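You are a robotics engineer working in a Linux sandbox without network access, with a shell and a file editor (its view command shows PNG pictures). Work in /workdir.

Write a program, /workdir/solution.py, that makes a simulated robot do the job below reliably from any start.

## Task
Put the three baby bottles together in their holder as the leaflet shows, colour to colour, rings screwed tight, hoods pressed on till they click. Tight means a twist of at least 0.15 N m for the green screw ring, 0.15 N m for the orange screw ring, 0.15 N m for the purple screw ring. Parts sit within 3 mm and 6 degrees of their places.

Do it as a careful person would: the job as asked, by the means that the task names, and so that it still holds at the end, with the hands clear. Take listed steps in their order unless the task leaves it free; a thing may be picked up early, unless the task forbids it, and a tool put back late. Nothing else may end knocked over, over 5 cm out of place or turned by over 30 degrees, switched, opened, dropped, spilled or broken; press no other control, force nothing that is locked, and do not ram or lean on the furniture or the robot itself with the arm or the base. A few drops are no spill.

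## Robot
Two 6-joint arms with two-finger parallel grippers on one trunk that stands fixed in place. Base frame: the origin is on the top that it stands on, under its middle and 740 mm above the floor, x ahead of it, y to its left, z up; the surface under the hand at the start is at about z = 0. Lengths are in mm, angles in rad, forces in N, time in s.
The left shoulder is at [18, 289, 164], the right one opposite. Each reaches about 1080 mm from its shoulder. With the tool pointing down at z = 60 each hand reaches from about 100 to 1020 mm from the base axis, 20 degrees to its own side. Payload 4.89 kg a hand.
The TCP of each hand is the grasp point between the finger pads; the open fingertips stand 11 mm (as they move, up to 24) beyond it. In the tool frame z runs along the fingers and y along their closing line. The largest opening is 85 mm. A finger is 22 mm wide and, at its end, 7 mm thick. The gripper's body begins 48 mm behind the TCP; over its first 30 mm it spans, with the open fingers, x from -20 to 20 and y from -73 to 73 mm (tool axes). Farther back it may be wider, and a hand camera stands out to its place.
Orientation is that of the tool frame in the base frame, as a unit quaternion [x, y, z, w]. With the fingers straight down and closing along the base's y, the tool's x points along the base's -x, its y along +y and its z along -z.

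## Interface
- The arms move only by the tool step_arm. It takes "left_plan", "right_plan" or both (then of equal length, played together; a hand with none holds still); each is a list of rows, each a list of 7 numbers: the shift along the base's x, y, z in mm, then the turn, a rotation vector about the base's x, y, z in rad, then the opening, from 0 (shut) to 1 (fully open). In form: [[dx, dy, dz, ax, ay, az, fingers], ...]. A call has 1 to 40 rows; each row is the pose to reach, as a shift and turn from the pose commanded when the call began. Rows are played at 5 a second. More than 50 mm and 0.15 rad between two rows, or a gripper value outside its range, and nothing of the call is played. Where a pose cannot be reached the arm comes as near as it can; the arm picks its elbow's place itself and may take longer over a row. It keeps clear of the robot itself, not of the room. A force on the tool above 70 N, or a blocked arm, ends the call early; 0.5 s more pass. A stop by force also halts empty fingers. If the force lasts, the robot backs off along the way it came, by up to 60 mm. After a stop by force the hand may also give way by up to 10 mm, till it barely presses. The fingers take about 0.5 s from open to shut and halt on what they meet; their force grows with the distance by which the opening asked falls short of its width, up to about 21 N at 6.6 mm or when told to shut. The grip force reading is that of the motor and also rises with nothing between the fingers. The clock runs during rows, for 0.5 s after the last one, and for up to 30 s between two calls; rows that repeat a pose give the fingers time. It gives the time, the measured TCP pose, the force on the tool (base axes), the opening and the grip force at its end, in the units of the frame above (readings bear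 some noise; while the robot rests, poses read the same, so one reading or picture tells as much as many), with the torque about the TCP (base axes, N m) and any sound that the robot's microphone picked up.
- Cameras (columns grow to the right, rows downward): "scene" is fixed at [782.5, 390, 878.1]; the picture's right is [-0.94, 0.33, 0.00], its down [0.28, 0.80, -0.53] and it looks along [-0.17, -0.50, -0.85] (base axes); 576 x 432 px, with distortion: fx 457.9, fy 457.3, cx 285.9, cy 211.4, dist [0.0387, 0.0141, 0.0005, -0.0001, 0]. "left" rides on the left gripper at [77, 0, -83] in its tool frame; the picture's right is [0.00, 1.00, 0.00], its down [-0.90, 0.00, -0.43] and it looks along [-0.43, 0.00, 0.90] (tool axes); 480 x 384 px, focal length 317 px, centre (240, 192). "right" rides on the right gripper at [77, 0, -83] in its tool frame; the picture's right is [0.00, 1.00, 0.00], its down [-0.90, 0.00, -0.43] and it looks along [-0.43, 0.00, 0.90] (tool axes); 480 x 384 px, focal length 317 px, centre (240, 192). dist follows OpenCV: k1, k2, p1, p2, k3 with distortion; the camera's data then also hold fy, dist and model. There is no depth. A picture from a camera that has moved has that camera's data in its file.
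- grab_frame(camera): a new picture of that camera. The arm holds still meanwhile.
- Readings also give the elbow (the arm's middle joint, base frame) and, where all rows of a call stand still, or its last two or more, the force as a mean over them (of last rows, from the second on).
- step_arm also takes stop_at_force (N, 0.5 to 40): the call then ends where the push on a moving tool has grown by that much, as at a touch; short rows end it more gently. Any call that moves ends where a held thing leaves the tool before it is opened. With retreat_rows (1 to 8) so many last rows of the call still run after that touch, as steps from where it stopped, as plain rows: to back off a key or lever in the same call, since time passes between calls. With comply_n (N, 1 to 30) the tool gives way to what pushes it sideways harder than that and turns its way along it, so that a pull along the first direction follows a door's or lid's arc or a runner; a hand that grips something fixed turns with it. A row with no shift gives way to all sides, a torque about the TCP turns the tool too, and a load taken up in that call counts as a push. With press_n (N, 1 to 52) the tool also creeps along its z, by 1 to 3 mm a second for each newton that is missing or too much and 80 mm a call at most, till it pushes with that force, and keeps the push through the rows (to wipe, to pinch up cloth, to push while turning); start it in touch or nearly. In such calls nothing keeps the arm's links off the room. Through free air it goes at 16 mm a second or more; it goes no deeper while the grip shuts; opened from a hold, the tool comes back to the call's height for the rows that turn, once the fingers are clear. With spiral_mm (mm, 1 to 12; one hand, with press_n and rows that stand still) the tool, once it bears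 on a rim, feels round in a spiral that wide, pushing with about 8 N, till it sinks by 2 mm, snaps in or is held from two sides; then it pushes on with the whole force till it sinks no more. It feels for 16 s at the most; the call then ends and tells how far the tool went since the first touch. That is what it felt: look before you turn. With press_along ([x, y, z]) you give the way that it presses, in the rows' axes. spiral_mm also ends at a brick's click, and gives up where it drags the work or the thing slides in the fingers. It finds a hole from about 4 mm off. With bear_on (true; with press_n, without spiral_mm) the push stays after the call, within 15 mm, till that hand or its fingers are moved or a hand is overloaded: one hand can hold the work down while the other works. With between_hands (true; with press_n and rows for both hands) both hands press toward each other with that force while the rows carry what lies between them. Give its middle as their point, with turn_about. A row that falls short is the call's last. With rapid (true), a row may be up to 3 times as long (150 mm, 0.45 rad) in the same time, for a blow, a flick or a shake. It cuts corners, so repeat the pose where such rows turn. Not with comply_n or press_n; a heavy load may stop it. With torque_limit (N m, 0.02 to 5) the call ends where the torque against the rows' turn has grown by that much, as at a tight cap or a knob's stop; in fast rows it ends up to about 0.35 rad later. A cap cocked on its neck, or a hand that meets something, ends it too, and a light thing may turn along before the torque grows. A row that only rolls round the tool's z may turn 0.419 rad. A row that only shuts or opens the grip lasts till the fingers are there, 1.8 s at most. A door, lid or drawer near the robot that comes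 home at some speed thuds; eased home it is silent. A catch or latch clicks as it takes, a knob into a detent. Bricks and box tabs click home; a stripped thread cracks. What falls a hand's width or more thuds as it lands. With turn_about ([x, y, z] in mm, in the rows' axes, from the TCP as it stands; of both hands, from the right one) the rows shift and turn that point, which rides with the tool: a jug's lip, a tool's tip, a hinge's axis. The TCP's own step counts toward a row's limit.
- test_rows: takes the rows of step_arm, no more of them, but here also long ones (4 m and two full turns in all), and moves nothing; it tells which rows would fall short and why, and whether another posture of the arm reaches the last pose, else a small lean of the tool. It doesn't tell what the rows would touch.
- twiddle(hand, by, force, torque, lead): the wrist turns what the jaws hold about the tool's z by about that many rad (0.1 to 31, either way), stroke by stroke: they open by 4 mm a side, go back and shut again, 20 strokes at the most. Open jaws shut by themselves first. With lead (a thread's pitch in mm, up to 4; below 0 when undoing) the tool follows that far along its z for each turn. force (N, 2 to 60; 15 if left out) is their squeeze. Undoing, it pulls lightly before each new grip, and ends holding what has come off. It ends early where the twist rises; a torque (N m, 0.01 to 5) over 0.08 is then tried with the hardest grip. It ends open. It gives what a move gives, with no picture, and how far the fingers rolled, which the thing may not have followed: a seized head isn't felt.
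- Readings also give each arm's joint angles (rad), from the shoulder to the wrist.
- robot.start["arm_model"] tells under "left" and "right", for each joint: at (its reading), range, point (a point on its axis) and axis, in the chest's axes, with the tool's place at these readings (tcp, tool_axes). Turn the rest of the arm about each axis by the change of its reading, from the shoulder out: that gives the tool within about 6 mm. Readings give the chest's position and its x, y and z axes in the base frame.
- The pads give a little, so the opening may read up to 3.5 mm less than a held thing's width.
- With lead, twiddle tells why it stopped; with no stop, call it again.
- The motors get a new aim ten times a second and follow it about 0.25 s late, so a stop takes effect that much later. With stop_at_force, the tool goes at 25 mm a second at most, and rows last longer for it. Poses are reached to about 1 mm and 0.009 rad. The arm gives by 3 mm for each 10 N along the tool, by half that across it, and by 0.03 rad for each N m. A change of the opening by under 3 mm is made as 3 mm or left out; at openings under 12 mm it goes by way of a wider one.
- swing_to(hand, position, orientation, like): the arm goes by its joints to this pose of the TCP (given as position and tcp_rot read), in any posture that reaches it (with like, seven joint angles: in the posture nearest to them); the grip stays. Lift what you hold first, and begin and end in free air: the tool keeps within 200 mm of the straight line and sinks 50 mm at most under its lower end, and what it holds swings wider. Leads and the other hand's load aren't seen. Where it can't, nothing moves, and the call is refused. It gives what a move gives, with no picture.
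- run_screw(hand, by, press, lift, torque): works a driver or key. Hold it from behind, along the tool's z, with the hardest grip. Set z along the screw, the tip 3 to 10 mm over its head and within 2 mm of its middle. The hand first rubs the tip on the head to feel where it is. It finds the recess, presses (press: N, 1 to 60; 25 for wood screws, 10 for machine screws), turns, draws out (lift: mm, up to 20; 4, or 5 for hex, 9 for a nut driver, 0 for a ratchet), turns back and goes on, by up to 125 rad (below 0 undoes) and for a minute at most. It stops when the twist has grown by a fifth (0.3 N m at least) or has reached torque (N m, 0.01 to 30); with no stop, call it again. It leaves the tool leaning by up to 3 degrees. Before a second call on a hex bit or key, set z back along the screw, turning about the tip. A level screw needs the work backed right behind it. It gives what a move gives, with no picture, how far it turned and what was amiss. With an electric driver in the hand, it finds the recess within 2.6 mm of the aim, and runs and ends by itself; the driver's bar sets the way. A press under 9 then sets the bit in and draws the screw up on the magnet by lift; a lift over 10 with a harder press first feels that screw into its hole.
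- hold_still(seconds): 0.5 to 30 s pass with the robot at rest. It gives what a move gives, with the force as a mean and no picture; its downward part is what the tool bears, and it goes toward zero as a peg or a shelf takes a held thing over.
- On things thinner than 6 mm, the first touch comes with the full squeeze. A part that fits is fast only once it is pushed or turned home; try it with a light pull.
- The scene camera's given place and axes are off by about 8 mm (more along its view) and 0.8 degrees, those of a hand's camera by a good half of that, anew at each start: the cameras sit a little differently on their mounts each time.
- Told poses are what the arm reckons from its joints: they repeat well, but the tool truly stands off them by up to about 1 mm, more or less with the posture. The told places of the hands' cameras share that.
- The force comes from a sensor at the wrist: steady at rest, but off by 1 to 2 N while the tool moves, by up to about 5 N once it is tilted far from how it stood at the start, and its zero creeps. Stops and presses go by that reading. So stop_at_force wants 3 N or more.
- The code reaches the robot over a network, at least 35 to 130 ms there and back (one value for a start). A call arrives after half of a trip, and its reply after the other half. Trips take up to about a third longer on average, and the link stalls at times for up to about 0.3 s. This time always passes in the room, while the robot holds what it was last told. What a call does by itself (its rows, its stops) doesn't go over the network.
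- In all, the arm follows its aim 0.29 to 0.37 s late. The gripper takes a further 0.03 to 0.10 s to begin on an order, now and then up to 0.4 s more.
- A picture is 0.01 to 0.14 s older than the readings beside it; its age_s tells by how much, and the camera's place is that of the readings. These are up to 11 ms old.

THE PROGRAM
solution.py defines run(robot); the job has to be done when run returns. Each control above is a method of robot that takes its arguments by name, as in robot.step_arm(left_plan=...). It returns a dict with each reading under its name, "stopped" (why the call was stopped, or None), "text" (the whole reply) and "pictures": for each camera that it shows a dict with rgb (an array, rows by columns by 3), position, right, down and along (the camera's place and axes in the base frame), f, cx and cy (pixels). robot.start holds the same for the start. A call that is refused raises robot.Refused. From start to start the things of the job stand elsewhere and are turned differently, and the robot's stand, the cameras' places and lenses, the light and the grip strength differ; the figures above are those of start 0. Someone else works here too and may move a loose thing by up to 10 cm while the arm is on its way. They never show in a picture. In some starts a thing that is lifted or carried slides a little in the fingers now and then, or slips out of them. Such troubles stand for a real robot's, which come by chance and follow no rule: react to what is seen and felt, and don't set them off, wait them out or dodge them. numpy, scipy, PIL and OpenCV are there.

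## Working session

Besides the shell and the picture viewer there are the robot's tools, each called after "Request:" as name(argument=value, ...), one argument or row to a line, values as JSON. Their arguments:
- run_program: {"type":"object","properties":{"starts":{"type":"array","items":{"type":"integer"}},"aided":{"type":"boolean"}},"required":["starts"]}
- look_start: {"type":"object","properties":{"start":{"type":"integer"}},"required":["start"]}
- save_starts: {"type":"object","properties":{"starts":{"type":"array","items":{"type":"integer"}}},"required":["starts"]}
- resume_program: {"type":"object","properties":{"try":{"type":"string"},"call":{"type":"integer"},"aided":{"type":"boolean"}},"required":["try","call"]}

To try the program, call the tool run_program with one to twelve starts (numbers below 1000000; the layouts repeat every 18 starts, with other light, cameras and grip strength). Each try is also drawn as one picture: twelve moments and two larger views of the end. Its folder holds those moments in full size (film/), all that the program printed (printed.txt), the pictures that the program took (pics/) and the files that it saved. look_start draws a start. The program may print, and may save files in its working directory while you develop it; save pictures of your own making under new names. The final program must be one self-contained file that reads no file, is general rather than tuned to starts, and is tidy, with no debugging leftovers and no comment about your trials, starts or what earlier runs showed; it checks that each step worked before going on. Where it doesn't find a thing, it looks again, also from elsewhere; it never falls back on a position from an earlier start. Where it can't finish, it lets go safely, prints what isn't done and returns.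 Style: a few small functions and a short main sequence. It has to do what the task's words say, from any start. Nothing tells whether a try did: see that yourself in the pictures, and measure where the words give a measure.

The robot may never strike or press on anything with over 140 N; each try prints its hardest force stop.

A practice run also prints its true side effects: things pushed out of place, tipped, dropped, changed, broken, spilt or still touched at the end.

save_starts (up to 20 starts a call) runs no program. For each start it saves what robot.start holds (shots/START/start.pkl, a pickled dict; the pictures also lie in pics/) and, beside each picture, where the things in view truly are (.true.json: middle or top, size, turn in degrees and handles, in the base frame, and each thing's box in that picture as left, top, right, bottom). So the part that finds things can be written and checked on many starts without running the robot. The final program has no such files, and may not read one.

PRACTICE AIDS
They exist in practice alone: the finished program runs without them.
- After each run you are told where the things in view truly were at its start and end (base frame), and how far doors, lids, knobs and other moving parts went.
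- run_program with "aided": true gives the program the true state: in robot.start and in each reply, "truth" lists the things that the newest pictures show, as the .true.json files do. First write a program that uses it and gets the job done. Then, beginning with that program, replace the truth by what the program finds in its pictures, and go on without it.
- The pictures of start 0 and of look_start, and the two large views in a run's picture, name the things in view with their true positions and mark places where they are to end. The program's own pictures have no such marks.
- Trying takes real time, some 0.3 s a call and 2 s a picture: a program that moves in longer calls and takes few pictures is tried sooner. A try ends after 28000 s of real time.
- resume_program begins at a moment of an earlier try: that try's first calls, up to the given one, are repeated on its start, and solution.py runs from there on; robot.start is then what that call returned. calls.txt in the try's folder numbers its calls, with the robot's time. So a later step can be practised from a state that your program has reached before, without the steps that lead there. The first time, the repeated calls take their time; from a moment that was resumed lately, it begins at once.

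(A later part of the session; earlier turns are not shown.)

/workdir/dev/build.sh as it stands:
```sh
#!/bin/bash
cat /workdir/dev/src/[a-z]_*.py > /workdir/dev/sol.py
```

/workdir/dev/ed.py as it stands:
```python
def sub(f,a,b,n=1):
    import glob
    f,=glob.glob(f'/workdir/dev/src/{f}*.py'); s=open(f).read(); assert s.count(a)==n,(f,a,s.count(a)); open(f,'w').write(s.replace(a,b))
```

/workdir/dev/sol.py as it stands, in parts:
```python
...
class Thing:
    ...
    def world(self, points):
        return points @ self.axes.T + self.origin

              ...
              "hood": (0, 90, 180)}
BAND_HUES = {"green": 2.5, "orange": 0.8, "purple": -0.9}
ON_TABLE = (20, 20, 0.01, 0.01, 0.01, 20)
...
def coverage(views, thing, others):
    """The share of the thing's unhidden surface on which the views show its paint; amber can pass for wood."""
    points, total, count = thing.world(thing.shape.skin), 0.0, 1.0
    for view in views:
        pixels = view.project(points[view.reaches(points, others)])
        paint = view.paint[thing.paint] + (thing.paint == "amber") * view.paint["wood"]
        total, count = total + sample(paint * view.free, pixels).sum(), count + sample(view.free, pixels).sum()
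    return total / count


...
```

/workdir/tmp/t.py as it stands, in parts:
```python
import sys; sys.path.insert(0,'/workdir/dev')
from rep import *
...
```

```bash
cd /workdir; cat > tmp/e.py <<'E'
import sys; sys.path.insert(0,'/workdir/dev')
from ed import sub
sub('d','''    """The share of the thing's unhidden surface on which the views show its paint; amber can pass for wood."""
    points, total, count = thing.world(thing.shape.skin), 0.0, 1.0
''','''    """The share of the thing's top on which the views show its paint; amber can pass for wood."""
    skin = thing.shape.skin
    points, total, count = thing.world(skin[skin[:, 2] > 0.7 * thing.shape.height]), 0.0, 1.0
''')
sub('d','"green": 2.5','"green": 2.8')
E
python tmp/e.py; dev/build.sh; python tmp/t.py 021_start{0,3,6,8} > tmp/o1.txt & python tmp/t.py 021_start{5,2} 020_start{18,27,1}; wait; cat tmp/o1.txt
```

```text
('bottle', 'absent') 8 support [0.06 0.19 0.35] cover [0.18 0.53 0.8 ]
('bottle', 'there') 17 support [0.67 0.72 0.77] cover [0.9  0.95 0.98]
('hood', 'absent') 11 support [0.28 0.63 0.68] cover [0.2  0.61 0.66]
('hood', 'there') 10 support [0.67 0.79 0.84] cover [0.69 0.97 0.98]
('ring', 'absent') 11 support [0.07 0.22 0.28] cover [0.   0.05 0.1 ]
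('ring', 'there') 11 support [0.81 0.88 0.9 ] cover [0.78 0.93 0.98]
('teat', 'absent') 12 support [0.26 0.29 0.35] cover [0.   0.13 0.28]
('teat', 'there') 11 support [0.35 0.58 0.71] cover [0.6  0.88 0.95]
('vent', 'absent') 17 support [0.18 0.25 0.34] cover [0.   0.   0.03]
('vent', 'there') 12 support [0.82 0.86 0.9 ] cover [0.88 0.92 0.94]
('bottle', 'absent') 8 support [0.11 0.17 0.29] cover [0.24 0.6  0.83]
('bottle', 'there') 16 support [0.61 0.7  0.76] cover [0.9  0.95 0.97]
('hood', 'absent') 13 support [0.19 0.63 0.69] cover [0.09 0.62 0.7 ]
('hood', 'there') 10 support [0.71 0.79 0.84] cover [0.87 0.95 0.98]
('ring', 'absent') 8 support [0.08 0.25 0.29] cover [0.   0.05 0.1 ]
('ring', 'there') 13 support [0.65 0.86 0.89] cover [0.57 0.91 0.96]
('teat', 'absent') 12 support [0.25 0.29 0.35] cover [0.   0.09 0.79]
('teat', 'there') 8 support [0.42 0.65 0.71] cover [0.86 0.94 0.95]
('vent', 'absent') 16 support [0.21 0.26 0.32] cover [0. 0. 0.]
('vent', 'there') 12 support [0.8  0.89 0.9 ] cover [0.83 0.88 0.93]
```

```bash
cd /workdir; cat dev/build.sh; wc -l dev/src/*.py; cat dev/src/a_geometry.py dev/src/b_arm.py
```

```text
#!/bin/bash
cat /workdir/dev/src/[a-z]_*.py > /workdir/dev/sol.py
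  213 dev/src/a_geometry.py
   84 dev/src/b_arm.py
  136 dev/src/c_vision.py
  174 dev/src/d_find.py
  108 dev/src/e_plan.py
   87 dev/src/f_hand.py
  109 dev/src/g_table.py
  127 dev/src/h_cell.py
  270 dev/src/i_job.py
 1308 total
"""Puts three baby bottles together in their holder.

Every part is a solid of revolution. Its outline serves both to find it in the
pictures of the hand cameras and to plan moves that keep clear of it.
Lengths are in mm, angles in rad, forces in N, twists in N m.
"""
import collections
import contextlib
import functools
import itertools

import cv2
import numpy as np
from scipy.spatial.transform import Rotation

X, Y, Z = np.eye(3)
COLOURS = ("green", "orange", "purple")


class Trouble(Exception):
    """A step did not go as planned."""


# ---------------------------------------------------------------- geometry

def unit(v):
    return v / np.linalg.norm(v, axis=-1, keepdims=True)


def turn(rotation_vector):
    return Rotation.from_rotvec(rotation_vector).as_matrix()


def turn_between(start, end):
    return Rotation.from_matrix(end @ np.swapaxes(start, -1, -2)).as_rotvec()


def tool_axes(yaw, lean=0.0):
    """Fingers down and tipped by `lean` toward `yaw`, the way that the camera looks."""
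    return turn(np.multiply.outer(yaw, Z)) @ turn(-lean * Y) @ np.diag([-1.0, 1.0, -1.0])


def axes_along(axis):
    """A frame with z along `axis` and y level."""
    return turn(np.arctan2(axis[1], axis[0]) * Z) @ turn(np.arccos(np.clip(axis[2], -1, 1)) * Y)


def level_grid(reach, step):
    line = np.arange(-reach, reach + step / 2, step)
    return np.array([(x, y, 0.0) for x in line for y in line])


def circle(radius, step):
    return np.linspace(0, 2 * np.pi, int(2 * np.pi * radius / step) + 1, endpoint=False)


class Shape:
    """An outline in the x-z plane, swept round z or, with half_width, along y."""
    CELL, BORDER = 0.5, 100.0

    def __init__(self, outline, creases=(), half_width=None):
        self.outline, self.creases, self.half_width = np.array(outline, float), creases, half_width
        self.radius, self.height = np.abs(self.outline).max(0)
        self.size = np.linalg.norm([self.radius, half_width or 0, self.height / 2])
        sections = [self.outline] if half_width else [self.outline, self.outline * [-1, 1]]
        self.corner = self.outline.min(0) - self.BORDER
        cells = ((self.outline.max(0) + self.BORDER - self.corner) / self.CELL).astype(int)
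        solid = np.zeros(cells[::-1], np.uint8)
        for section in sections:
            cv2.fillPoly(solid, [np.int32((section - self.corner) / self.CELL * 8)], 1, shift=3)
        outside, inside = (cv2.distanceTransform(m, cv2.DIST_L2, 0) for m in (1 - solid, solid))
        self.field = (outside - np.maximum(inside - 1, 0)) * self.CELL
        self.skin = self.surface(9.0)

    def distance(self, points):
        x, y, z = np.moveaxis(points, -1, 0)
        across = x if self.half_width else np.hypot(x, y)
        row, column = (np.clip((value - low) / self.CELL + 0.5, 0, n - 1).astype(int) for value, low, n
                       in zip((z, across), self.corner[::-1], self.field.shape))
        flat = self.field[row, column]
        if not self.half_width:
            return flat
        beyond = np.abs(y) - self.half_width
        return np.where(beyond > 0, np.hypot(beyond, np.maximum(flat, 0)), flat)

    def surface(self, step):
        """Points on the swept outline."""
        points = []
        for a, b in zip(self.outline, self.outline[1:]):
            for r, z in np.linspace(a, b, int(np.linalg.norm(b - a) / step) + 1, endpoint=False):
                if self.half_width:
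                    points += [(r, y, z) for y in np.arange(-self.half_width, self.half_width, step)]
                else:
                    points += [(r * np.cos(angle), r * np.sin(angle), z) for angle in circle(r, step)]
        return np.array(points)

    def contour(self, eye, step):
        """Points of the rims and creases that face `eye`, and the ways that lead off the solid."""
        run = np.diff(self.outline, axis=0)
        normal = unit(run[:, ::-1] * [1, -1])
        far, bearing = np.hypot(*eye[:2]), np.arctan2(eye[1], eye[0])
        rows = []
        for i, (r, z) in enumerate(self.outline[:-1]):
            angle = circle(r, step)
            if i:
                before, after = (n[0] * (far * np.cos(angle - bearing) - r) + n[1] * (eye[2] - z) > 0
                                 for n in normal[i - 1:i + 1])
                shown = before | after if i in self.creases else before != after
                rows += [(a, r, z, *(normal[i - 1] + normal[i]), 0, 1, 0) for a in angle[shown]]
            touch = r * normal[i, 0] - normal[i, 1] * (eye[2] - z)
            if abs(touch) < abs(normal[i, 0]) * far:
                count = int(np.linalg.norm(run[i]) / step) + 1
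                aside = np.arccos(touch / normal[i, 0] / far)
                rows += [(bearing + side * aside, *(self.outline[i] + run[i] * (k + 0.5) / count),
                          *normal[i], run[i, 0], 0, run[i, 1]) for k in range(count) for side in (1, -1)]
        angle, r, z, out_r, out_z, *tangent = np.array(rows).T
        spin = Rotation.from_rotvec(np.outer(angle, Z))
        points = spin.apply(np.column_stack([r, 0 * r, z]))
        outward = spin.apply(np.column_stack([out_r, 0 * r, out_z]))
        return points, off_edge(points, spin.apply(np.column_stack(tangent)), outward, eye)


class Board(Shape):
    """A leaning sheet on a stand; the first side of its outline is the sheet."""

    def contour(self, eye, step):
        foot, top = (np.array([x, 0, z]) for x, z in self.outline[:2])
        half = self.half_width * Y
        corners = np.array([foot - half, foot + half, top + half, top - half])
        sides = np.roll(corners, -1, 0) - corners
        along = np.arange(0.05, 0.96, step / 100)[:, None, None]
        points = (corners + along * sides).reshape(-1, 3)
        return points, off_edge(points, np.tile(sides, (len(along), 1)), points - corners.mean(0), eye)


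def off_edge(points, tangents, outward, eye):
    """Directions across an edge and across the line of sight, on the side of `outward`."""
    across = unit(np.cross(tangents, eye - points))
    return across * np.where((across * outward).sum(1, keepdims=True) < 0, -1, 1)


SHAPES = {
    "bottle": Shape([(0, 0), (24.9, 0), (27, 3), (27, 70), (27, 81), (27, 82.5), (18.9, 95), (18.75, 110),
                     (15.75, 110), (15.75, 94), (0, 94)], creases=(3, 7, 8)),
    "band": Shape([(27, 70), (27.1, 70), (27.1, 81), (27, 81), (27, 70)]),
    "vent": Shape([(0, 0), (3.4, 0), (4.6, 2), (5, 47), (15.2, 62), (15.2, 69.5), (18.4, 69.7), (18.4, 74),
                   (15, 74), (14, 71.5), (0, 71.5)], creases=(7,)),
    "teat": Shape([(0, 0), (13, 0), (13.4, 2.2), (18.4, 2.3), (18.4, 5), (13.9, 5), (14, 15.6), (11.4, 23),
                   (5.4, 29), (5, 41), (4, 43.7), (0, 44)], creases=(4,)),
    "ring": Shape([(20.3, 18.6), (20.3, 0), (24.5, 0), (24.5, 16), (21.2, 16), (21.2, 22), (14.2, 22),
                   (14.2, 18.6), (20.3, 18.6)], creases=(3, 5, 6)),
    "hood": Shape([(0, 44), (14, 44), (20, 35), (21.5, 0), (24.6, 0), (24.7, 16), (23.6, 26), (22.1, 35.3),
                   (19.8, 41.3), (15.1, 46), (0, 46)], creases=(9,)),
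    "socket": Shape([(27.55, 0), (31.9, 0), (31.9, 26), (27.55, 26), (27.55, 0)], creases=(1, 2, 3)),
    "plate": Shape([(-125, 0), (125, 0), (125, 12), (-125, 12)], half_width=56),
    "leaflet": Board([(75, 0), (-75, 259), (-78, 257), (68, 3), (-113, 3), (-113, 0)], half_width=211),
    "ribs": Shape([(72, 0), (-42, 197), (-112, 0)], half_width=128),
}


class Thing:
    """A shape at a place: `origin` is the middle of its foot and the columns of `axes` are its x, y, z."""

    def __init__(self, kind, colour, origin=0 * Z, axes=np.eye(3)):
        self.kind, self.colour, self.shape = kind, colour, SHAPES[kind]
        self.origin, self.axes = np.array(origin, float), axes

    def at(self, origin, axes=None):
        return Thing(self.kind, self.colour, origin, self.axes if axes is None else axes)

    @property
    def middle(self):
        return self.world(self.shape.height / 2 * Z)

    @property
    def paint(self):
        return {"bottle": "white", "leaflet": "white", "vent": "blue", "teat": "amber"}.get(self.kind, self.colour)

    @property
    def tilt(self):
        return np.arccos(np.clip(unit(self.axes[:, 2])[2], -1, 1))

    @property
    def top(self):
        return self.world(self.shape.height * Z)

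    @property
    def pieces(self):
        """The thing, paint by paint."""
        return [self, Thing("band", self.colour, self.origin, self.axes)] if self.kind == "bottle" else [self]

    def world(self, points):
        return points @ self.axes.T + self.origin

    def local(self, points):
        return (points - self.origin) @ np.linalg.inv(self.axes).T

    def distance(self, points):
        return self.shape.distance(self.local(points))


def displaced(things, pivot, shift, warp=np.eye(3)):
    """The things turned as one body about `pivot`, then shifted."""
    return [t.at(pivot + shift + warp @ (t.origin - pivot), warp @ t.axes) for t in things]


def clearance(points, things, limit=90.0):
    """Each point's distance from the nearest of the things, up to `limit`."""
    nearest = np.full(points.shape[:-1], limit)
    for thing in things:
        near = ((points - thing.middle) ** 2).sum(-1) < (thing.shape.size + limit) ** 2
        nearest[near] = np.minimum(nearest[near], thing.distance(points[near]))
    return nearest


# ---------------------------------------------------------------- arm and gripper

SIDE = {"left": 1, "right": -1}
JOINT_LOW = np.array([-2.9, -1.5, 0.25, -1.1, 0.35, -3.0])
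JOINT_HIGH = np.array([2.9, 1.9, 2.82, 4.7, 2.8, 3.0])
CAMERA = np.array([77.0, 0.0, -83.0])
UPPER_ARM, FOREARM, WRIST_OFFSET, WRIST, TOOL = 425.0, 392.0, 134.0, 100.0, 242.0


def base_of(hand):
    return np.array([60.0, 420.0 * SIDE[hand], 164.0])


def heading(angle):
    return np.stack([np.cos(angle), np.sin(angle), 0 * angle], -1)


def forward(hand, joints):
    """TCP, tool axes and links (start, end, radius) for joint angles, also for many at once."""
    side = SIDE[hand]
    q = np.moveaxis(joints, -1, 0)[..., None]
    ahead = heading(-side * q[0, ..., 0])
    inward = -side * np.cross(Z, ahead)
    shoulder = base_of(hand) + 0 * ahead
    elbow = shoulder + UPPER_ARM * (np.sin(q[1]) * ahead + np.cos(q[1]) * Z)
    wrist = elbow + FOREARM * (np.sin(q[1] + q[2]) * ahead + np.cos(q[1] + q[2]) * Z)
    pitch = q[1] + q[2] - q[3]
    link = np.cos(pitch) * ahead - np.sin(pitch) * Z
    knuckle = wrist + WRIST_OFFSET * inward
    flange = knuckle + WRIST * link
    z = np.cos(q[4]) * inward - side * np.sin(q[4]) * np.cross(inward, link)
    x = -np.cos(q[5]) * link + side * np.sin(q[5]) * np.cross(z, link)
    links = [(shoulder, shoulder + 158 * inward, 60), (shoulder + 138 * inward, elbow + 138 * inward, 52),
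             (elbow + 150 * inward, elbow, 60), (elbow, wrist, 44), (wrist - 20 * inward, knuckle, 44),
             (knuckle - 30 * link, flange, 44), (flange - 30 * z, flange + 125 * z, 42)]
    return flange + TOOL * z, np.stack([x, np.cross(z, x), z], -1), links


def inverse(hand, tcp, axes):
    """Joint angles for tool poses, with the elbow up; nan where a pose is out of reach."""
    side, x, z = SIDE[hand], axes[..., 0], axes[..., 2]
    flange = tcp - TOOL * z - base_of(hand)
    with np.errstate(invalid="ignore"):
        swing = np.arctan2(flange[..., 1], flange[..., 0]) + side * np.arcsin(
            WRIST_OFFSET / np.hypot(flange[..., 0], flange[..., 1]))
        ahead = heading(swing)
        left = np.cross(Z, ahead)
        link = unit(np.cross(z, left))
        wrist = flange - WRIST * link
        out, up = (wrist * ahead).sum(-1), wrist[..., 2]
        elbow = np.arccos((out ** 2 + up ** 2 - UPPER_ARM ** 2 - FOREARM ** 2) / (2 * UPPER_ARM * FOREARM))
        lift = np.arctan2(out, up) - np.arctan2(FOREARM * np.sin(elbow), UPPER_ARM + FOREARM * np.cos(elbow))
        pitch = (lift + elbow + np.arctan2(link[..., 2], (link * ahead).sum(-1)) + 1.3) % (2 * np.pi) - 1.3
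        roll = side * np.arctan2((x * np.cross(z, link)).sum(-1), -(x * link).sum(-1))
        return np.stack([-side * swing, lift, elbow, pitch, np.arccos(-side * (z * left).sum(-1)), roll], -1)


def within_limits(joints):
    return np.all((joints > JOINT_LOW) & (joints < JOINT_HIGH), -1)


def fingertip(gap):
    """How far the fingertips stand beyond the TCP."""
    return np.sqrt(57.15 ** 2 - (gap / 2 - 5.7) ** 2) - 32.95


def gripper_boxes(gap):
    """The gripper and its camera as boxes (low corner, high corner) in the tool frame."""
    tip, half = fingertip(gap), gap / 2
    finger = np.array([[(-11, half, tip - 6), (11, half + 7.5, tip)],
                       [(-11, half, tip - 38), (11, half + 13, tip - 6)],
                       [(-15, half, tip - 58), (15, half + 33, tip - 36)],
                       [(-19, 0, -110), (19, 73, -47)]])
    body = [[(-56, -30, -130), (38, 30, -76)], [(38, -25, -120), (102, 25, -72)]]
    return np.concatenate([finger, np.sort(finger * [1, -1, 1], axis=1), body])


def box_points(low, high):
    """Points on the faces of a box, the denser the smaller it is."""
    step = 6 + np.median(high - low) / 6
    grid = np.array(list(itertools.product(*(np.linspace(a, b, int((b - a) / step) + 2) for a, b in zip(low, high)))))
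    return grid[((grid == low) | (grid == high)).any(1)]
```

```bash
cd /workdir; cat dev/src/c_vision.py dev/src/d_find.py
```

```text
# ---------------------------------------------------------------- pictures

# Each paint is a stretch in log(red / green), log(blue / green), taken from the table's colour, and a width.
PAINTS = {"green": ((-0.42, -0.08), (-0.8, -0.45), 0.09), "orange": ((0.22, -0.25), (0.5, -0.7), 0.07),
          "purple": ((0.05, 0.6), (0.3, 1.0), 0.1), "blue": ((-0.36, 0.44), (-0.55, 0.58), 0.06),
          "white": ((-0.12, 0.2), (-0.2, 0.32), 0.05), "amber": ((0.0, -0.1), (0.06, -0.22), 0.03),
          "wood": ((-0.02, 0.04), (0.04, -0.02), 0.03)}


def sample(image, pixels):
    flat = pixels.reshape(-1, 2).astype(np.float32)
    rows = np.pad(flat, ((0, -len(flat) % 512 + 512), (0, 0))).reshape(-1, 512, 2)
    values = cv2.remap(image, rows, None, cv2.INTER_LINEAR).reshape(-1, *image.shape[2:])
    return values[:len(flat)].reshape(pixels.shape[:-1] + image.shape[2:])


def blur(image, sigma):
    return cv2.GaussianBlur(image, (0, 0), sigma)


def chroma(rgb):
    logs = np.log(blur(rgb.astype(np.float32), 0.7) + 8)
    return logs[..., ::2] - logs[..., 1:2]


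def table_chroma(pictures):
    """The commonest wood-like colour on the top just ahead of the robot."""
    points, values = level_grid(200, 5) + 280 * X, []
    for picture in pictures:
        seen = (points - picture["position"]) @ np.column_stack([picture[k] for k in ("right", "down", "along")])
        pixels = picture["f"] * seen[:, :2] / np.maximum(seen[:, 2:], 1) + [picture["cx"], picture["cy"]]
        values.append(sample(chroma(picture["rgb"]), pixels))
    values, wood = np.concatenate(values), np.array([0.21, -0.34])
    for width in (0.15, 0.1, 0.07, 0.05, 0.04):
        wood = np.median(values[np.linalg.norm(values - wood, axis=1) < width], 0)
    return wood


def paint_maps(rgb, wood):
    """For each paint, how likely each pixel is to show it."""
    values, odds = chroma(rgb) - wood, {}
    for name, (start, end, width) in PAINTS.items():
        run, offset = np.subtract(end, start), values - start
        offset -= np.clip(offset @ run / (run @ run), 0, 1)[..., None] * run
        odds[name] = (1 + (offset ** 2).sum(-1) / width ** 2) ** -3
    total = sum(odds.values())
    return {name: (value / total).astype(np.float32) for name, value in odds.items()}


def grain_map(lab):
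    """The direction of the edge at each pixel as a doubled angle, weighted by its strength."""
    dx, dy = (cv2.Sobel(lab, cv2.CV_32F, *order, scale=1 / 8) for order in ((1, 0), (0, 1)))
    xx, xy, yy = (blur((a * b).sum(-1), 0.8) for a, b in ((dx, dx), (dx, dy), (dy, dy)))
    return np.dstack([xx - yy, 2 * xy]) / (xx + yy + 2.0)[..., None]


class View:
    """A picture of a hand's camera, less the robot. `mount` corrects the told place and is shared by the camera's views."""

    def __init__(self, picture, tcp, axes, gap, links, mount, wood):
        self.mount, self.focal = mount, picture["f"]
        self.centre = np.array([picture["cx"], picture["cy"]]) - 0.5
        self.told_eye = np.array(picture["position"])
        self.told_axes = np.column_stack([picture[k] for k in ("right", "down", "along")])
        self.lab = blur(cv2.cvtColor(picture["rgb"].astype(np.float32) / 255, cv2.COLOR_RGB2Lab), 0.7)
        self.paint, self.grain = paint_maps(picture["rgb"], wood), grain_map(self.lab)
        self.free = self.beside_fingers(tcp, axes, gap)
        for start, end, radius in links:
            points = np.linspace(start, end, 40)
            for depth, pixel in zip((points - self.eye) @ self.told_axes[:, 2], self.project(points)):
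                if depth > 150:
                    cv2.circle(self.free, np.int32(pixel), int(self.focal * radius / depth), 0, -1)

    @property
    def eye(self):
        return self.told_eye + self.told_axes @ self.mount[:3]

    def project(self, points):
        seen = (points - self.eye) @ (self.told_axes @ turn(self.mount[3:] / 200))
        return self.centre + self.focal * seen[..., :2] / np.maximum(seen[..., 2:], 1.0)

    def beside_fingers(self, tcp, axes, gap):
        """1 where neither a finger nor the picture's edge is near."""
        fingers = np.zeros(self.lab.shape[:2], np.uint8)
        for low, high in gripper_boxes(gap)[:8]:
            corners = np.array(list(itertools.product(*zip(low, high)))) @ axes.T + tcp
            cv2.fillConvexPoly(fingers, cv2.convexHull(np.int32(self.project(corners))), 1)
        dark = (self.lab[..., 0] < 50) & (np.hypot(self.lab[..., 1], self.lab[..., 2]) < 12)
        fingers |= cv2.dilate(fingers, np.ones((41, 41))) & cv2.morphologyEx(
            np.uint8(dark), cv2.MORPH_OPEN, np.ones((5, 5)))
        return np.pad(1 - cv2.dilate(fingers, np.ones((7, 7)))[3:-3, 3:-3], 3).astype(np.float32)

    def contour(self, thing, others=()):
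        """The thing's unhidden contour: points in its frame, ways off it, and which lie on its silhouette."""
        step = max(np.linalg.norm(self.eye - thing.middle) / self.focal * 2.5, 1.5)
        points, across = thing.shape.contour(thing.local(self.eye), step)
        sight = unit(thing.local(self.eye) - points)[:, None] * np.arange(1, 2 * thing.shape.size, 1.5)[:, None]
        shown = thing.shape.distance(points[:, None] + sight).min(1) > -0.4
        beside = (points + 1.5 * across)[:, None]
        outer = thing.shape.distance(np.concatenate([beside + sight, beside - sight], 1)).min(1) > 0
        shown &= self.reaches(thing.world(points), others)
        return points[shown], across[shown], outer[shown]

    def reaches(self, points, things):
        """Whether the lines of sight to the points miss all the things."""
        sight, free = unit(self.eye - points), np.ones(len(points), bool)
        for thing in things:
            along = ((thing.middle - points) * sight).sum(1, keepdims=True)
            near = np.linalg.norm(points + along * sight - thing.middle, axis=1) < thing.shape.size
            steps = np.maximum(along[near] + np.linspace(-1, 1, 60) * thing.shape.size, 2.0)
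            nearest = thing.distance(points[near, None] + steps[..., None] * sight[near, None]).min(1)
            free[near] &= nearest > max(thing.shape.size / 60 - 1.5, 0)
        return free

    def shows(self, thing, others):
        """Whether most of the thing is in plain sight."""
        points = thing.world(thing.shape.skin[::3])
        in_picture = sample(self.free, self.project(points))
        return in_picture.mean() > 0.75 and (in_picture * self.reaches(points, others)).mean() > 0.75

    def pixels(self, thing, points, across):
        """Contour points in the picture, with their outward normals there."""
        pixels = self.project(thing.world(points))
        along = unit(np.cross(across, points - thing.local(self.eye)))
        normals = unit(self.project(thing.world(points + 0.1 * along)) - pixels)[:, ::-1] * [1, -1]
        outward = self.project(thing.world(points + 0.1 * across)) - pixels
        return pixels, normals * np.sign((normals * outward).sum(1, keepdims=True))

    def unexplained(self, things):
        """1 where the picture shows neither fingers nor any of the things."""
        free = self.free.copy()
        for thing in things:
            cv2.fillConvexPoly(free, cv2.convexHull(np.int32(self.project(thing.world(thing.shape.skin)))), 0)
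        return free


# ---------------------------------------------------------------- finding things

REST_TILTS = {"bottle": (0, 90, 180), "vent": (79, 180), "teat": (0, 110), "ring": (0, 90, 180),
              "hood": (0, 90, 180)}
BAND_HUES = {"green": 2.8, "orange": 0.8, "purple": -0.9}
ON_TABLE = (20, 20, 0.01, 0.01, 0.01, 20)


def support(views, body, others, shifts=np.zeros((1, 3)), margin=2.0):
    """How well edges and colours bear out the body's things at each shift: 0 not at all, 1 wholly."""
    total, count = np.zeros(len(shifts)), np.full(len(shifts), 15.0)
    for view, thing in itertools.product(views, body):
        if not sample(view.free, view.project(thing.world(thing.shape.skin))).any():
            continue
        points, across, outer = view.contour(thing, [t for t in (*others, *body) if t is not thing])
        normals = view.pixels(thing, points, across)[1]
        pixels = view.project(thing.world(points) + shifts[:, None])
        doubled = np.column_stack([normals[:, 0] ** 2 - normals[:, 1] ** 2, 2 * normals.prod(1)])
        edge = (sample(view.grain, pixels) * doubled).sum(-1)
        inside, outside = (sample(view.paint[thing.paint], pixels + way * margin * normals) for way in (-1, 1))
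        seen = sample(view.free, pixels)
        total += (seen * (edge + inside - outer * outside)).sum(1) / 2
        count += seen.sum(1)
    return total / count


def edge_matches(view, thing, others, reach):
    """For each contour point, the picture's edge within `reach` pixels: (points, pixels, normals, weights)."""
    points, across, outer = view.contour(thing, others)
    pixels, normals = view.pixels(thing, points, across)
    offsets = np.arange(-reach - 1, reach + 1.01, 0.5)
    line, normal = pixels[:, None] + normals[:, None] * offsets[:, None], normals[:, None]
    lab = sum(sample(view.lab, line + k * normal[..., ::-1] * [1, -1]) for k in (-1, 0, 1)) / 3
    slope = np.linalg.norm(lab[:, 2:] - lab[:, :-2], axis=-1)
    before, here, after = slope[:, :-2], slope[:, 1:-1], slope[:, 2:]
    inside, outside = (sample(view.paint[thing.paint], line[:, 2:-2] + way * 1.5 * normal) for way in (-1, 1))
    peak = (here > before) & (here >= after) & (here > 1.2)
    peak &= (outer[:, None] & (inside > outside + 0.25)) | ((reach < 2.5) & (inside > 0.25))
    best = np.arange(len(points)), np.argmax(peak * np.sqrt(here) * np.exp(-(offsets[2:-2] / reach) ** 2), 1)
    offset = offsets[2:-2][best[1]] + ((after - before) / np.maximum(2 * here - before - after, 1e-6))[best] / 4
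    weights = peak[best] * np.minimum(here[best] / 4, 1) * (sample(view.free, line).min(1) > 0.5)
    return points, pixels + normals * offset[:, None], normals, weights


def robust_step(residuals, x, scale):
    """One Gauss-Newton step with Cauchy weights; the unknowns are in units of their prior spread."""
    r = residuals(x)
    slopes = np.column_stack([(residuals(x + 0.001 * e) - r) / 0.001 for e in np.eye(len(x))])
    step = 0 * x
    for _ in range(12):
        weighted = slopes.T / (1 + ((r + slopes @ step) / scale) ** 2)
        step = -np.linalg.solve(weighted @ slopes + np.eye(len(x)), weighted @ r + x)
    return x + step


def refine(views, things, others, spread, frame=np.eye(3), reaches=(5, 3, 2, 1.5, 1.5), mount_spread=0.0):
    """Moves the things as one body till their contours lie on the edges in the views.

    `spread` is how far they may be off: shifts along and turns about the axes of `frame` (mm, degrees), and
    perhaps a squeeze along its y (per cent). With `mount_spread` the views' camera is corrected as well.
    """
    spread = np.pad(spread, (0, 7 - len(spread)))
    pivot, mount = np.mean([t.middle for t in things], 0), views[0].mount
    first_mount = mount.copy()

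    def moved(x):
        change = x[:7] * spread
        mount[:] = first_mount + mount_spread * x[7:]
        warp = frame @ turn(np.radians(change[3:6])) @ np.diag([1, 1 + change[6] / 100, 1]) @ frame.T
        return displaced(things, pivot, frame @ change[:3], warp)

    def residuals(x):
        now = moved(x)
        return np.concatenate([weights * ((view.project(now[i].world(points)) - pixels) * normals).sum(1)
                               for view, i, (points, pixels, normals, weights) in matches])

    x = np.zeros(13)
    for reach in reaches:
        body = moved(x)
        matches = [(view, i, edge_matches(view, t, [*others, *body[:i], *body[i + 1:]], reach))
                   for view in views for i, t in enumerate(body)]
        x = robust_step(residuals, x, reach / 4)
    return moved(x)


def footprint(thing, cell):
    """A filter that answers to the thing as seen from above, against a bare rim round it."""
    side = 2 * int(thing.shape.size / cell) + 9
    plan = (thing.world(thing.shape.skin) - thing.middle)[:, :2] / cell + side / 2
    hits = np.uint8(np.histogram2d(*plan.T, bins=side, range=[(0, side)] * 2)[0] > 0)
    inside = cv2.morphologyEx(hits, cv2.MORPH_CLOSE, np.ones((3, 3)))
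    rim = cv2.dilate(inside, np.ones((7, 7))) - cv2.dilate(inside, np.ones((3, 3)))
    return inside / inside.sum() - rim / rim.sum()


def likely_spots(views, things, known, count):
    """Places where the views agree that something like one of the things shows and is not yet accounted for."""
    points = level_grid(600, 5) + [400, 0, things[0].middle[2]]
    total, seen = 0.0, 1.0
    for view in views:
        free, pixels = view.unexplained(known), view.project(points)
        total, seen = total + sample(view.paint[things[0].paint] * free, pixels), seen + sample(free, pixels)
    share = (total / seen).reshape(241, 241)
    heat = np.max([cv2.filter2D(share, -1, footprint(t, 5)) for t in things], 0).ravel() * on_table(points)
    spots = []
    while len(spots) < count and heat.max() > 0.06:
        spots.append(points[heat.argmax()])
        heat[np.linalg.norm(points - spots[-1], axis=1) < things[0].shape.size] = 0
    return spots


def on_table(points):
    return (points[..., 0] > 0) & (points[..., 0] < 760) & (np.abs(points[..., 1]) < 540)


def turnings(body, step):
    """The body turned about its first thing's upright, in steps of so many degrees."""
    return [displaced(body, body[0].origin, 0, turn(np.radians(yaw) * Z)) for yaw in range(0, 360, step)]


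def restings(part):
    """The part on the table in each way that it can rest there, as bodies."""
    bodies, (r, z) = [], part.shape.outline.T
    for tilt in REST_TILTS[part.kind]:
        axes = turn(np.radians(tilt) * Y)
        lowest = (z * axes[2, 2] - r * abs(axes[2, 0])).min()
        bodies += turnings([part.at(-lowest * Z, axes)], 15 if tilt % 180 else 360)
    return bodies


def search(views, bodies, known, spot, reach=20, step=4):
    """Of the bodies, shifted to within `reach` of the spot, the one that the views bear out best, and how well."""
    near = sorted((v for v in views if sample(v.free, v.project(spot))), key=lambda v: np.linalg.norm(v.eye - spot))
    shifts, tries, best = level_grid(reach, step), [], (0.0, None)
    for body in bodies if near else []:
        body = displaced(body, spot, (spot - body[0].middle) * [1, 1, 0])
        scores = support(near[:3], body, known, shifts, step / 2)
        tries.append((scores.max(), displaced(body, spot, shifts[scores.argmax()])))
    for _, body in sorted(tries, key=lambda t: -t[0])[:3]:
        body = refine(near[:6], body, known, ON_TABLE, reaches=(step * 1.5, 3, 2))
        if on_table(body[0].middle) and clearance(body[0].world(body[0].shape.skin), known).min() > -8:
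            best = max(best, (support(near[:6], body, known)[0], body), key=lambda t: t[0])
    return best


def search_all(views, bodies, known, count, **grid):
    """Searches the likeliest spots; gives (support, body), the best first."""
    spots = likely_spots(views, [body[0] for body in bodies], known, count)
    found = [search(views, bodies, known, spot, **grid) for spot in spots]
    return sorted((f for f in found if f[1]), key=lambda f: -f[0])


def band_colour(views, bottle, others):
    """The colour toward which the band differs from the wall under it."""
    band, wall = (bottle.world(27.2 * heading(circle(27, 3)) + height * Z) for height in (75.5, 50))
    tint = np.zeros(3)
    for view in views:
        pixels = view.project(np.array([band, wall]))
        shown = view.reaches(band, [*others, bottle]) * view.reaches(wall, others) * sample(view.free, pixels).min(0)
        tint += shown @ np.subtract(*sample(view.lab, pixels))
    return max(COLOURS, key=lambda colour: tint[1:] @ heading(np.array(BAND_HUES[colour]))[:2])


def coverage(views, thing, others):
    """The share of the thing's top on which the views show its paint; amber can pass for wood."""
    skin = thing.shape.skin
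    points, total, count = thing.world(skin[skin[:, 2] > 0.7 * thing.shape.height]), 0.0, 1.0
    for view in views:
        pixels = view.project(points[view.reaches(points, others)])
        paint = view.paint[thing.paint] + (thing.paint == "amber") * view.paint["wood"]
        total, count = total + sample(paint * view.free, pixels).sum(), count + sample(view.free, pixels).sum()
    return total / count
```

```bash
cd /workdir; cat dev/src/e_plan.py dev/src/f_hand.py dev/src/g_table.py
```

```text
# ---------------------------------------------------------------- planning

Grip = collections.namedtuple("Grip", "lowest overlap opened closed width")
# lowest: height of the pads' lowest corner on the part; overlap: how far the tips reach past its axis.
GRIPS = {"bottle": Grip(58, 13, 66, 0, 53), "vent": Grip(60.5, 7, 47, 0, 36), "teat": Grip(6.5, 5, 42, 22, 24),
         "ring": Grip(2.5, 7, 58, 0, 48), "hood": Grip(6, 7, 58, 43, 46)}
LEANS = np.radians([0, 15, -15, 30, -30, 45, -45, 60, -60, 75, -75])
SPINS = np.radians(np.arange(0, 360, 7.5))
ARM_MARGIN, ROOMY, LIFT = 6.0, 7.0, 65.0
FOLDED = np.array([0.0, -0.6, 1.5, 0.9, np.pi / 2, 0.0])
STANDS = [(np.array([60.0, 420.0 * side, 0.0]), np.array([60.0, 420.0 * side, 164.0]), 75) for side in (1, -1)]
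MAST = (np.array([-20.0, 0.0, 0.0]), np.array([-20.0, 0.0, 900.0]), 65)


def grip_poses(part, lean, spins=SPINS):
    """TCPs and tool axes that hold the part at this lean from its axis, for each spin round it."""
    grip = GRIPS[part.kind]
    axes = part.axes @ tool_axes(spins, lean)
    contact = part.world((grip.lowest + 11 * abs(np.sin(lean)) + grip.overlap * abs(np.cos(lean))) * Z)
    return contact - (fingertip(grip.width) - grip.overlap) * axes[..., 2], axes


def capsule_distance(points, start, end, radius):
    offset, run = points - start[..., None, :], (end - start)[..., None, :]
    along = np.clip((offset * run).sum(-1) / (run * run).sum(-1), 0, 1)
    return np.linalg.norm(offset - along[..., None] * run, axis=-1) - radius


class Space:
    """What one arm must keep clear of, with its fingers `gap` apart and perhaps a load in the tool frame."""

    def __init__(self, hand, things, other_arm, gap, load=None):
        self.hand, self.things, self.capsules = hand, things, [*other_arm, MAST]
        self.tool = np.vstack([box_points(*box) for box in gripper_boxes(gap)]
                              + ([load.world(load.shape.skin)] if load else []))

    def room(self, joints):
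        """The least clearance in each posture; -inf outside the joints' limits."""
        room, legal = np.full(len(joints), -np.inf), within_limits(joints)
        if not legal.any():
            return room
        tcp, axes, links = forward(self.hand, joints[legal])
        points, radii = [tcp[:, None] + self.tool @ axes.transpose(0, 2, 1)], [np.zeros(len(self.tool))]
        for start, end, radius in links[::-1]:
            count = int(np.linalg.norm(end[0] - start[0]) / 25) + 2
            points.append(np.linspace(start, end, count, axis=1))
            radii.append(np.full(count, radius + ARM_MARGIN))
        hand_end = sum(len(r) for r in radii[:3])
        points, radii = np.concatenate(points, 1), np.concatenate(radii)
        free = np.minimum(clearance(points, self.things), points[..., 2] + 4)
        within_table = np.minimum(620 - np.abs(points[..., 1]), points[..., 0] + 250)
        free = np.minimum(free, np.maximum(points[..., 2] - 320, within_table))
        for capsule in self.capsules:
            free = np.minimum(free, capsule_distance(points, *capsule) - 20)
        for capsule in [*STANDS, *links[:2]]:
            free[:, :hand_end] = np.minimum(free[:, :hand_end], capsule_distance(points[:, :hand_end], *capsule) - 10)
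        room[legal] = (free - radii).min(1)
        return room

    def room_at(self, tcp, axes, offsets=(0,)):
        """The least clearance of each tool pose when it is shifted by the offsets."""
        return np.min([self.room(inverse(self.hand, tcp + offset, axes)) for offset in offsets], 0)

    def ease(self, tcp, axes, offsets):
        """Rates tool poses: roomy, upright, closing level and near the arm is best; -inf if too tight."""
        room, joints = self.room_at(tcp, axes, offsets), inverse(self.hand, tcp, axes)
        strain = (2 * np.arccos(np.clip(-axes[:, 2, 2], -1, 1)) ** 2 + 8 * np.abs(axes[:, 2, 1])
                  + 0.1 * np.abs(joints[:, 5]) + np.linalg.norm(tcp - base_of(self.hand), axis=1) / 400)
        return np.where(room > -3, np.minimum(room, ROOMY) - strain, -np.inf)

    def route(self, start, goal):
        """Postures from start to goal: low and straight if that is free, else lifted, swung or folded."""
        def lifted(joints, height):
            tcp, axes, _ = forward(self.hand, joints)
            return list(inverse(self.hand, np.linspace(tcp, tcp + max(height - tcp[2], 0) * Z, 6), axes))

        def folded(joints):
            return np.array([joints[0], *FOLDED[1:5], joints[5]])

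        wanted = min(15.0, self.room(np.array([start, goal])).min() - 1)
        best = min(-3.0, wanted - 2), None
        for way, height in itertools.product(("straight", "swung", "folded"), (0, 150, 200, 240, 280, 330, 390, 450)):
            up, down = lifted(start, height), lifted(goal, height)[::-1]
            corners = np.array(up + [folded(up[-1]), folded(down[0])] * (way == "folded") + down)
            if within_limits(corners[1:]).all():
                path = joint_steps(self.hand, corners, way == "straight")
                best = max(best, (self.room(path).min(), path), key=lambda option: option[0])
            if best[0] >= wanted:
                break
        if best[1] is None:
            raise Trouble(f"no free way for the {self.hand} arm")
        return best[1]


def joint_steps(hand, corners, straight=False):
    """Postures along the corners, so close together that each is one row of a move."""
    counts = (np.abs(np.diff(corners, axis=0)).max(1) / 0.005).astype(int) + 2
    tcp, axes, _ = forward(hand, np.vstack(list(map(np.linspace, corners, corners[1:], counts))))
    if straight:
        ends = forward(hand, np.array(corners))[0]
        tcp = np.vstack(list(map(np.linspace, ends, ends[1:], counts)))
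    fine = inverse(hand, tcp, axes)
    strides = [np.linalg.norm(np.diff(tcp, axis=0), axis=1) / 38, np.abs(np.diff(fine, axis=0)).max(1) / 0.14,
               np.linalg.norm(turn_between(axes[:-1], axes[1:]), axis=1) / 0.12]
    rows = np.cumsum(np.minimum(np.nanmax(strides, 0), 1))
    return fine[1:][np.searchsorted(rows, np.linspace(0, rows[-1], int(rows[-1]) + 2)[1:])]


# ---------------------------------------------------------------- one arm

class Hand:
    """One arm with its gripper and camera. Moves start from the measured pose, so errors do not add up."""

    def __init__(self, robot, name, readings):
        self.robot, self.name, self.readings = robot, name, readings
        self.opening, self.load, self.source = 85.0, None, None
        self.mount, self.wood = np.zeros(6), None
        self.parked = np.array([self.joints[0], *FOLDED[1:]])

    def read(self, quantity):
        return np.array(self.readings[f"{self.name}_{quantity}"], float)

    tcp = property(lambda self: self.read("position"))
    axes = property(lambda self: Rotation.from_quat(self.read("tcp_rot")).as_matrix())
    gap = property(lambda self: float(self.read("finger_gap")))
    joints = property(lambda self: inverse(self.name, self.tcp, self.axes))

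    @property
    def holding(self):
        return self.load is not None and self.grips(GRIPS[self.load.kind].width)

    @property
    def held(self):
        """The load, in the base frame."""
        return displaced([self.load], 0 * Z, self.tcp, self.axes)[0]

    def grips(self, width):
        return abs(self.gap - width) < 3 and self.read("grasp_force") > 1.5

    def step(self, shifts, turns, **options):
        """One call of step_arm; tells whether it ran to its end."""
        rows = [[*map(float, shift), *map(float, rotation), self.opening / 85] for shift, rotation in zip(shifts, turns)]
        try:
            self.readings.update(self.robot.step_arm(**{f"{self.name}_plan": rows}, **options))
        except self.robot.Refused as refusal:
            raise Trouble(refusal) from refusal
        return not self.readings["stopped"]

    def follow(self, path):
        """Goes through the postures of a planned route."""
        for part in np.array_split(path, len(path) // 20 + 1):
            tcp, axes, _ = forward(self.name, part)
            if not self.step(tcp - self.tcp, turn_between(self.axes, axes)):
                raise Trouble(self.readings["stopped"])
        if np.linalg.norm(self.tcp - tcp[-1]) > 40:
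            raise Trouble(f"the {self.name} arm fell short")

    def slide(self, tcp, axes=None, stride=30.0, **options):
        """Goes in a straight line; tells whether it got there without a stop."""
        shift, rotation = tcp - self.tcp, turn_between(self.axes, self.axes if axes is None else axes)
        count = min(int(max(np.linalg.norm(shift) / stride, np.linalg.norm(rotation) / 0.12)) + 1, 40)
        shares = np.arange(1, count + 1)[:, None] / count
        return self.step(shares * shift, shares * rotation, **options)

    def carry(self, part):
        """Takes note that the part, where it now is, rides with the tool."""
        self.load = part.at(self.axes.T @ (part.origin - self.tcp) * [1, 0, 1], self.axes.T @ part.axes)
        self.source = part, self.axes

    def aim(self, goal, like):
        """The tool pose, turned like `like`, that brings the load to the goal."""
        axes = Rotation.align_vectors(goal.axes[:, 2], like @ self.load.axes[:, 2])[0].as_matrix() @ like
        return goal.origin - axes @ self.load.origin, axes

    def grip(self, opening):
        self.opening = opening
        self.step([0 * Z], [0 * Z])

    def roll(self, angle, stride, **options):
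        """Turns about the upright where the hand stands."""
        count = int(abs(angle) / stride) + 1
        return self.step(np.zeros((count, 3)), np.outer(np.arange(1, count + 1) / count * angle, Z), **options)

    def press(self, force):
        self.step(np.zeros((6, 3)), np.zeros((6, 3)), press_n=force)

    def picture(self):
        links = [link for name in SIDE for link in forward(name, np.delete(self.readings[f"{name}_joint angles"], 2))[2][:4]]
        picture = self.robot.grab_frame(camera=self.name)["pictures"][self.name]
        return picture, self.tcp, self.axes, self.gap, [*links, *STANDS, MAST]

    def look(self):
        return View(*self.picture(), self.mount, self.wood)


# ---------------------------------------------------------------- the table as the robot knows it

STEPS = ("bottle", "vent", "teat", "ring", "hood")
SEAT = {"bottle": 12.0, "vent": 52.0, "teat": 124.0, "ring": 110.5, "hood": 127.0}
LET_GO = {"bottle": 12.0, "vent": 62.5, "teat": 124.0, "ring": 117.0, "hood": 127.5}
ENTRY = {"bottle": 36.0, "vent": 70.0, "teat": 14.0, "ring": 58.0, "hood": 50.0}
SURE = {"bottle": 0.45, "vent": 0.45, "teat": 0.27, "ring": 0.5, "hood": 0.5}
SOCKET_PITCH = 84.0


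def own_colour(kind, colour):
    """Vents and teats fit any bottle."""
    return None if kind in ("vent", "teat") else colour


class Table:
    """The leaflet, the holder with what has been put into it, and the loose parts."""

    def __init__(self):
        self.fixed, self.loose, self.fastened, self.trace = [], [], set(), 400 * X
        self.holder = [Thing("socket", colour, (SOCKET_PITCH * place, 0, 12))
                       for colour, place in (("orange", 0), ("green", -1), ("purple", 1))]

    def things(self, but=()):
        plate = Thing("plate", None, self.holder[0].origin * [1, 1, 0], self.holder[0].axes)
        return [t for t in (*self.fixed, plate, *self.holder, *self.loose) if t not in but]

    def stack(self, colour):
        return [t for t in self.holder if t.colour == colour]

    def open_colours(self, kind):
        return [c for c in COLOURS if kind not in [t.kind for t in self.stack(c)]]

    def places(self, part):
        """The part as it is to be let go on each of the stacks that are ready for it."""
        stacks = [self.stack(colour) for colour in COLOURS if part.colour in (colour, None)]
        return [Thing(part.kind, stack[0].colour, [*stack[0].origin[:2], LET_GO[part.kind]])
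                for stack in stacks if len(stack) == STEPS.index(part.kind) + 1]

    def unfastened(self):
        return [t for t in self.holder if t.kind in ("ring", "hood") and (t.kind, t.colour) not in self.fastened]

    def undone(self):
        return ([f"fasten the {t.colour} {t.kind}" for t in self.unfastened()]
                + [f"fit the {colour} {kind}" for kind in STEPS for colour in self.open_colours(kind)])

    def missing(self):
        """The parts that are neither in the holder nor known to be on the table."""
        lacking = collections.Counter((k, own_colour(k, colour)) for k in STEPS for colour in self.open_colours(k))
        lacking.subtract((t.kind, t.colour) for t in self.loose)
        return [Thing(kind, colour) for kind, colour in lacking.elements()]

    def find_leaflet(self, views):
        found = search_all(views, turnings([Thing("leaflet", None)], 6), [], 2, reach=192, step=12)
        if not found or found[0][0] < 0.35:
            raise Trouble("the leaflet's stand is not to be seen")
        board = found[0][1][0]
        self.fixed = [board, Thing("ribs", None, board.origin, board.axes)]

    def find_holder(self, views):
        found = search_all(views, turnings(self.holder, 6), self.fixed, 2, reach=16)
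        if not found or found[0][0] < 0.35:
            raise Trouble("the holder is not to be seen")
        self.holder = found[0][1]

    def follow_holder(self, views):
        """Renews the holder's place; tells whether it is still about where it was."""
        others = [*self.fixed, *self.loose]
        holder = refine(views, self.holder, others, (4, 4, 0.01, 0.01, 0.01, 2), reaches=(8, 5, 3, 2, 1.5))
        score = support(views, holder, others)[0]
        print("  holder", holder[0].origin - self.holder[0].origin, round(score, 2))  # DEV
        if score > 0.3:
            self.holder = holder
        return score > 0.3

    def find_parts(self, views):
        """Adds those of the missing parts that the views show."""
        for paint in dict.fromkeys(t.paint for t in self.missing()):
            kinds = {t.kind: t for t in self.missing() if t.paint == paint}
            bodies = [body for part in kinds.values() for body in restings(part)]
            for score, (part,) in search_all(views, bodies, self.things(), 5, reach=8 + bodies[0][0].shape.size // 3):
                if part.kind == "bottle":
                    part.colour = band_colour(views, part, self.things())
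                wanted = any((t.kind, t.colour) == (part.kind, part.colour) for t in self.missing())
                apart = all(np.linalg.norm(part.middle - t.middle) > 15 for t in self.loose)
                apart &= clearance(part.world(part.shape.skin), self.loose).min() > -6
                if score > SURE[part.kind] and wanted and apart:
                    print("  found", part.kind, part.colour, part.middle, np.degrees(part.tilt).round(), round(score, 2))  # DEV
                    self.loose.append(part)

    def review(self, views):
        """Renews the places of the loose parts in sight, and forgets those that are no longer there."""
        for part in list(self.loose):
            others = self.things(but=[part])
            showing = [view for view in views if view.shows(part, others)]
            if not showing:
                continue
            score, found = search(showing, [[part]], others, part.middle, reach=8, step=2)
            if score < 1.4 * SURE[part.kind]:
                score, found = search(showing, [[part], *restings(part)], others, part.middle, reach=9, step=3)
            if score > 0.8 * SURE[part.kind]:
                part.origin, part.axes = found[0].origin, found[0].axes
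            else:
                print("  gone", part.kind, part.colour, part.middle, round(score, 2))  # DEV
                self.loose.remove(part)
                self.trace = part.middle
        self.find_parts(views)
```

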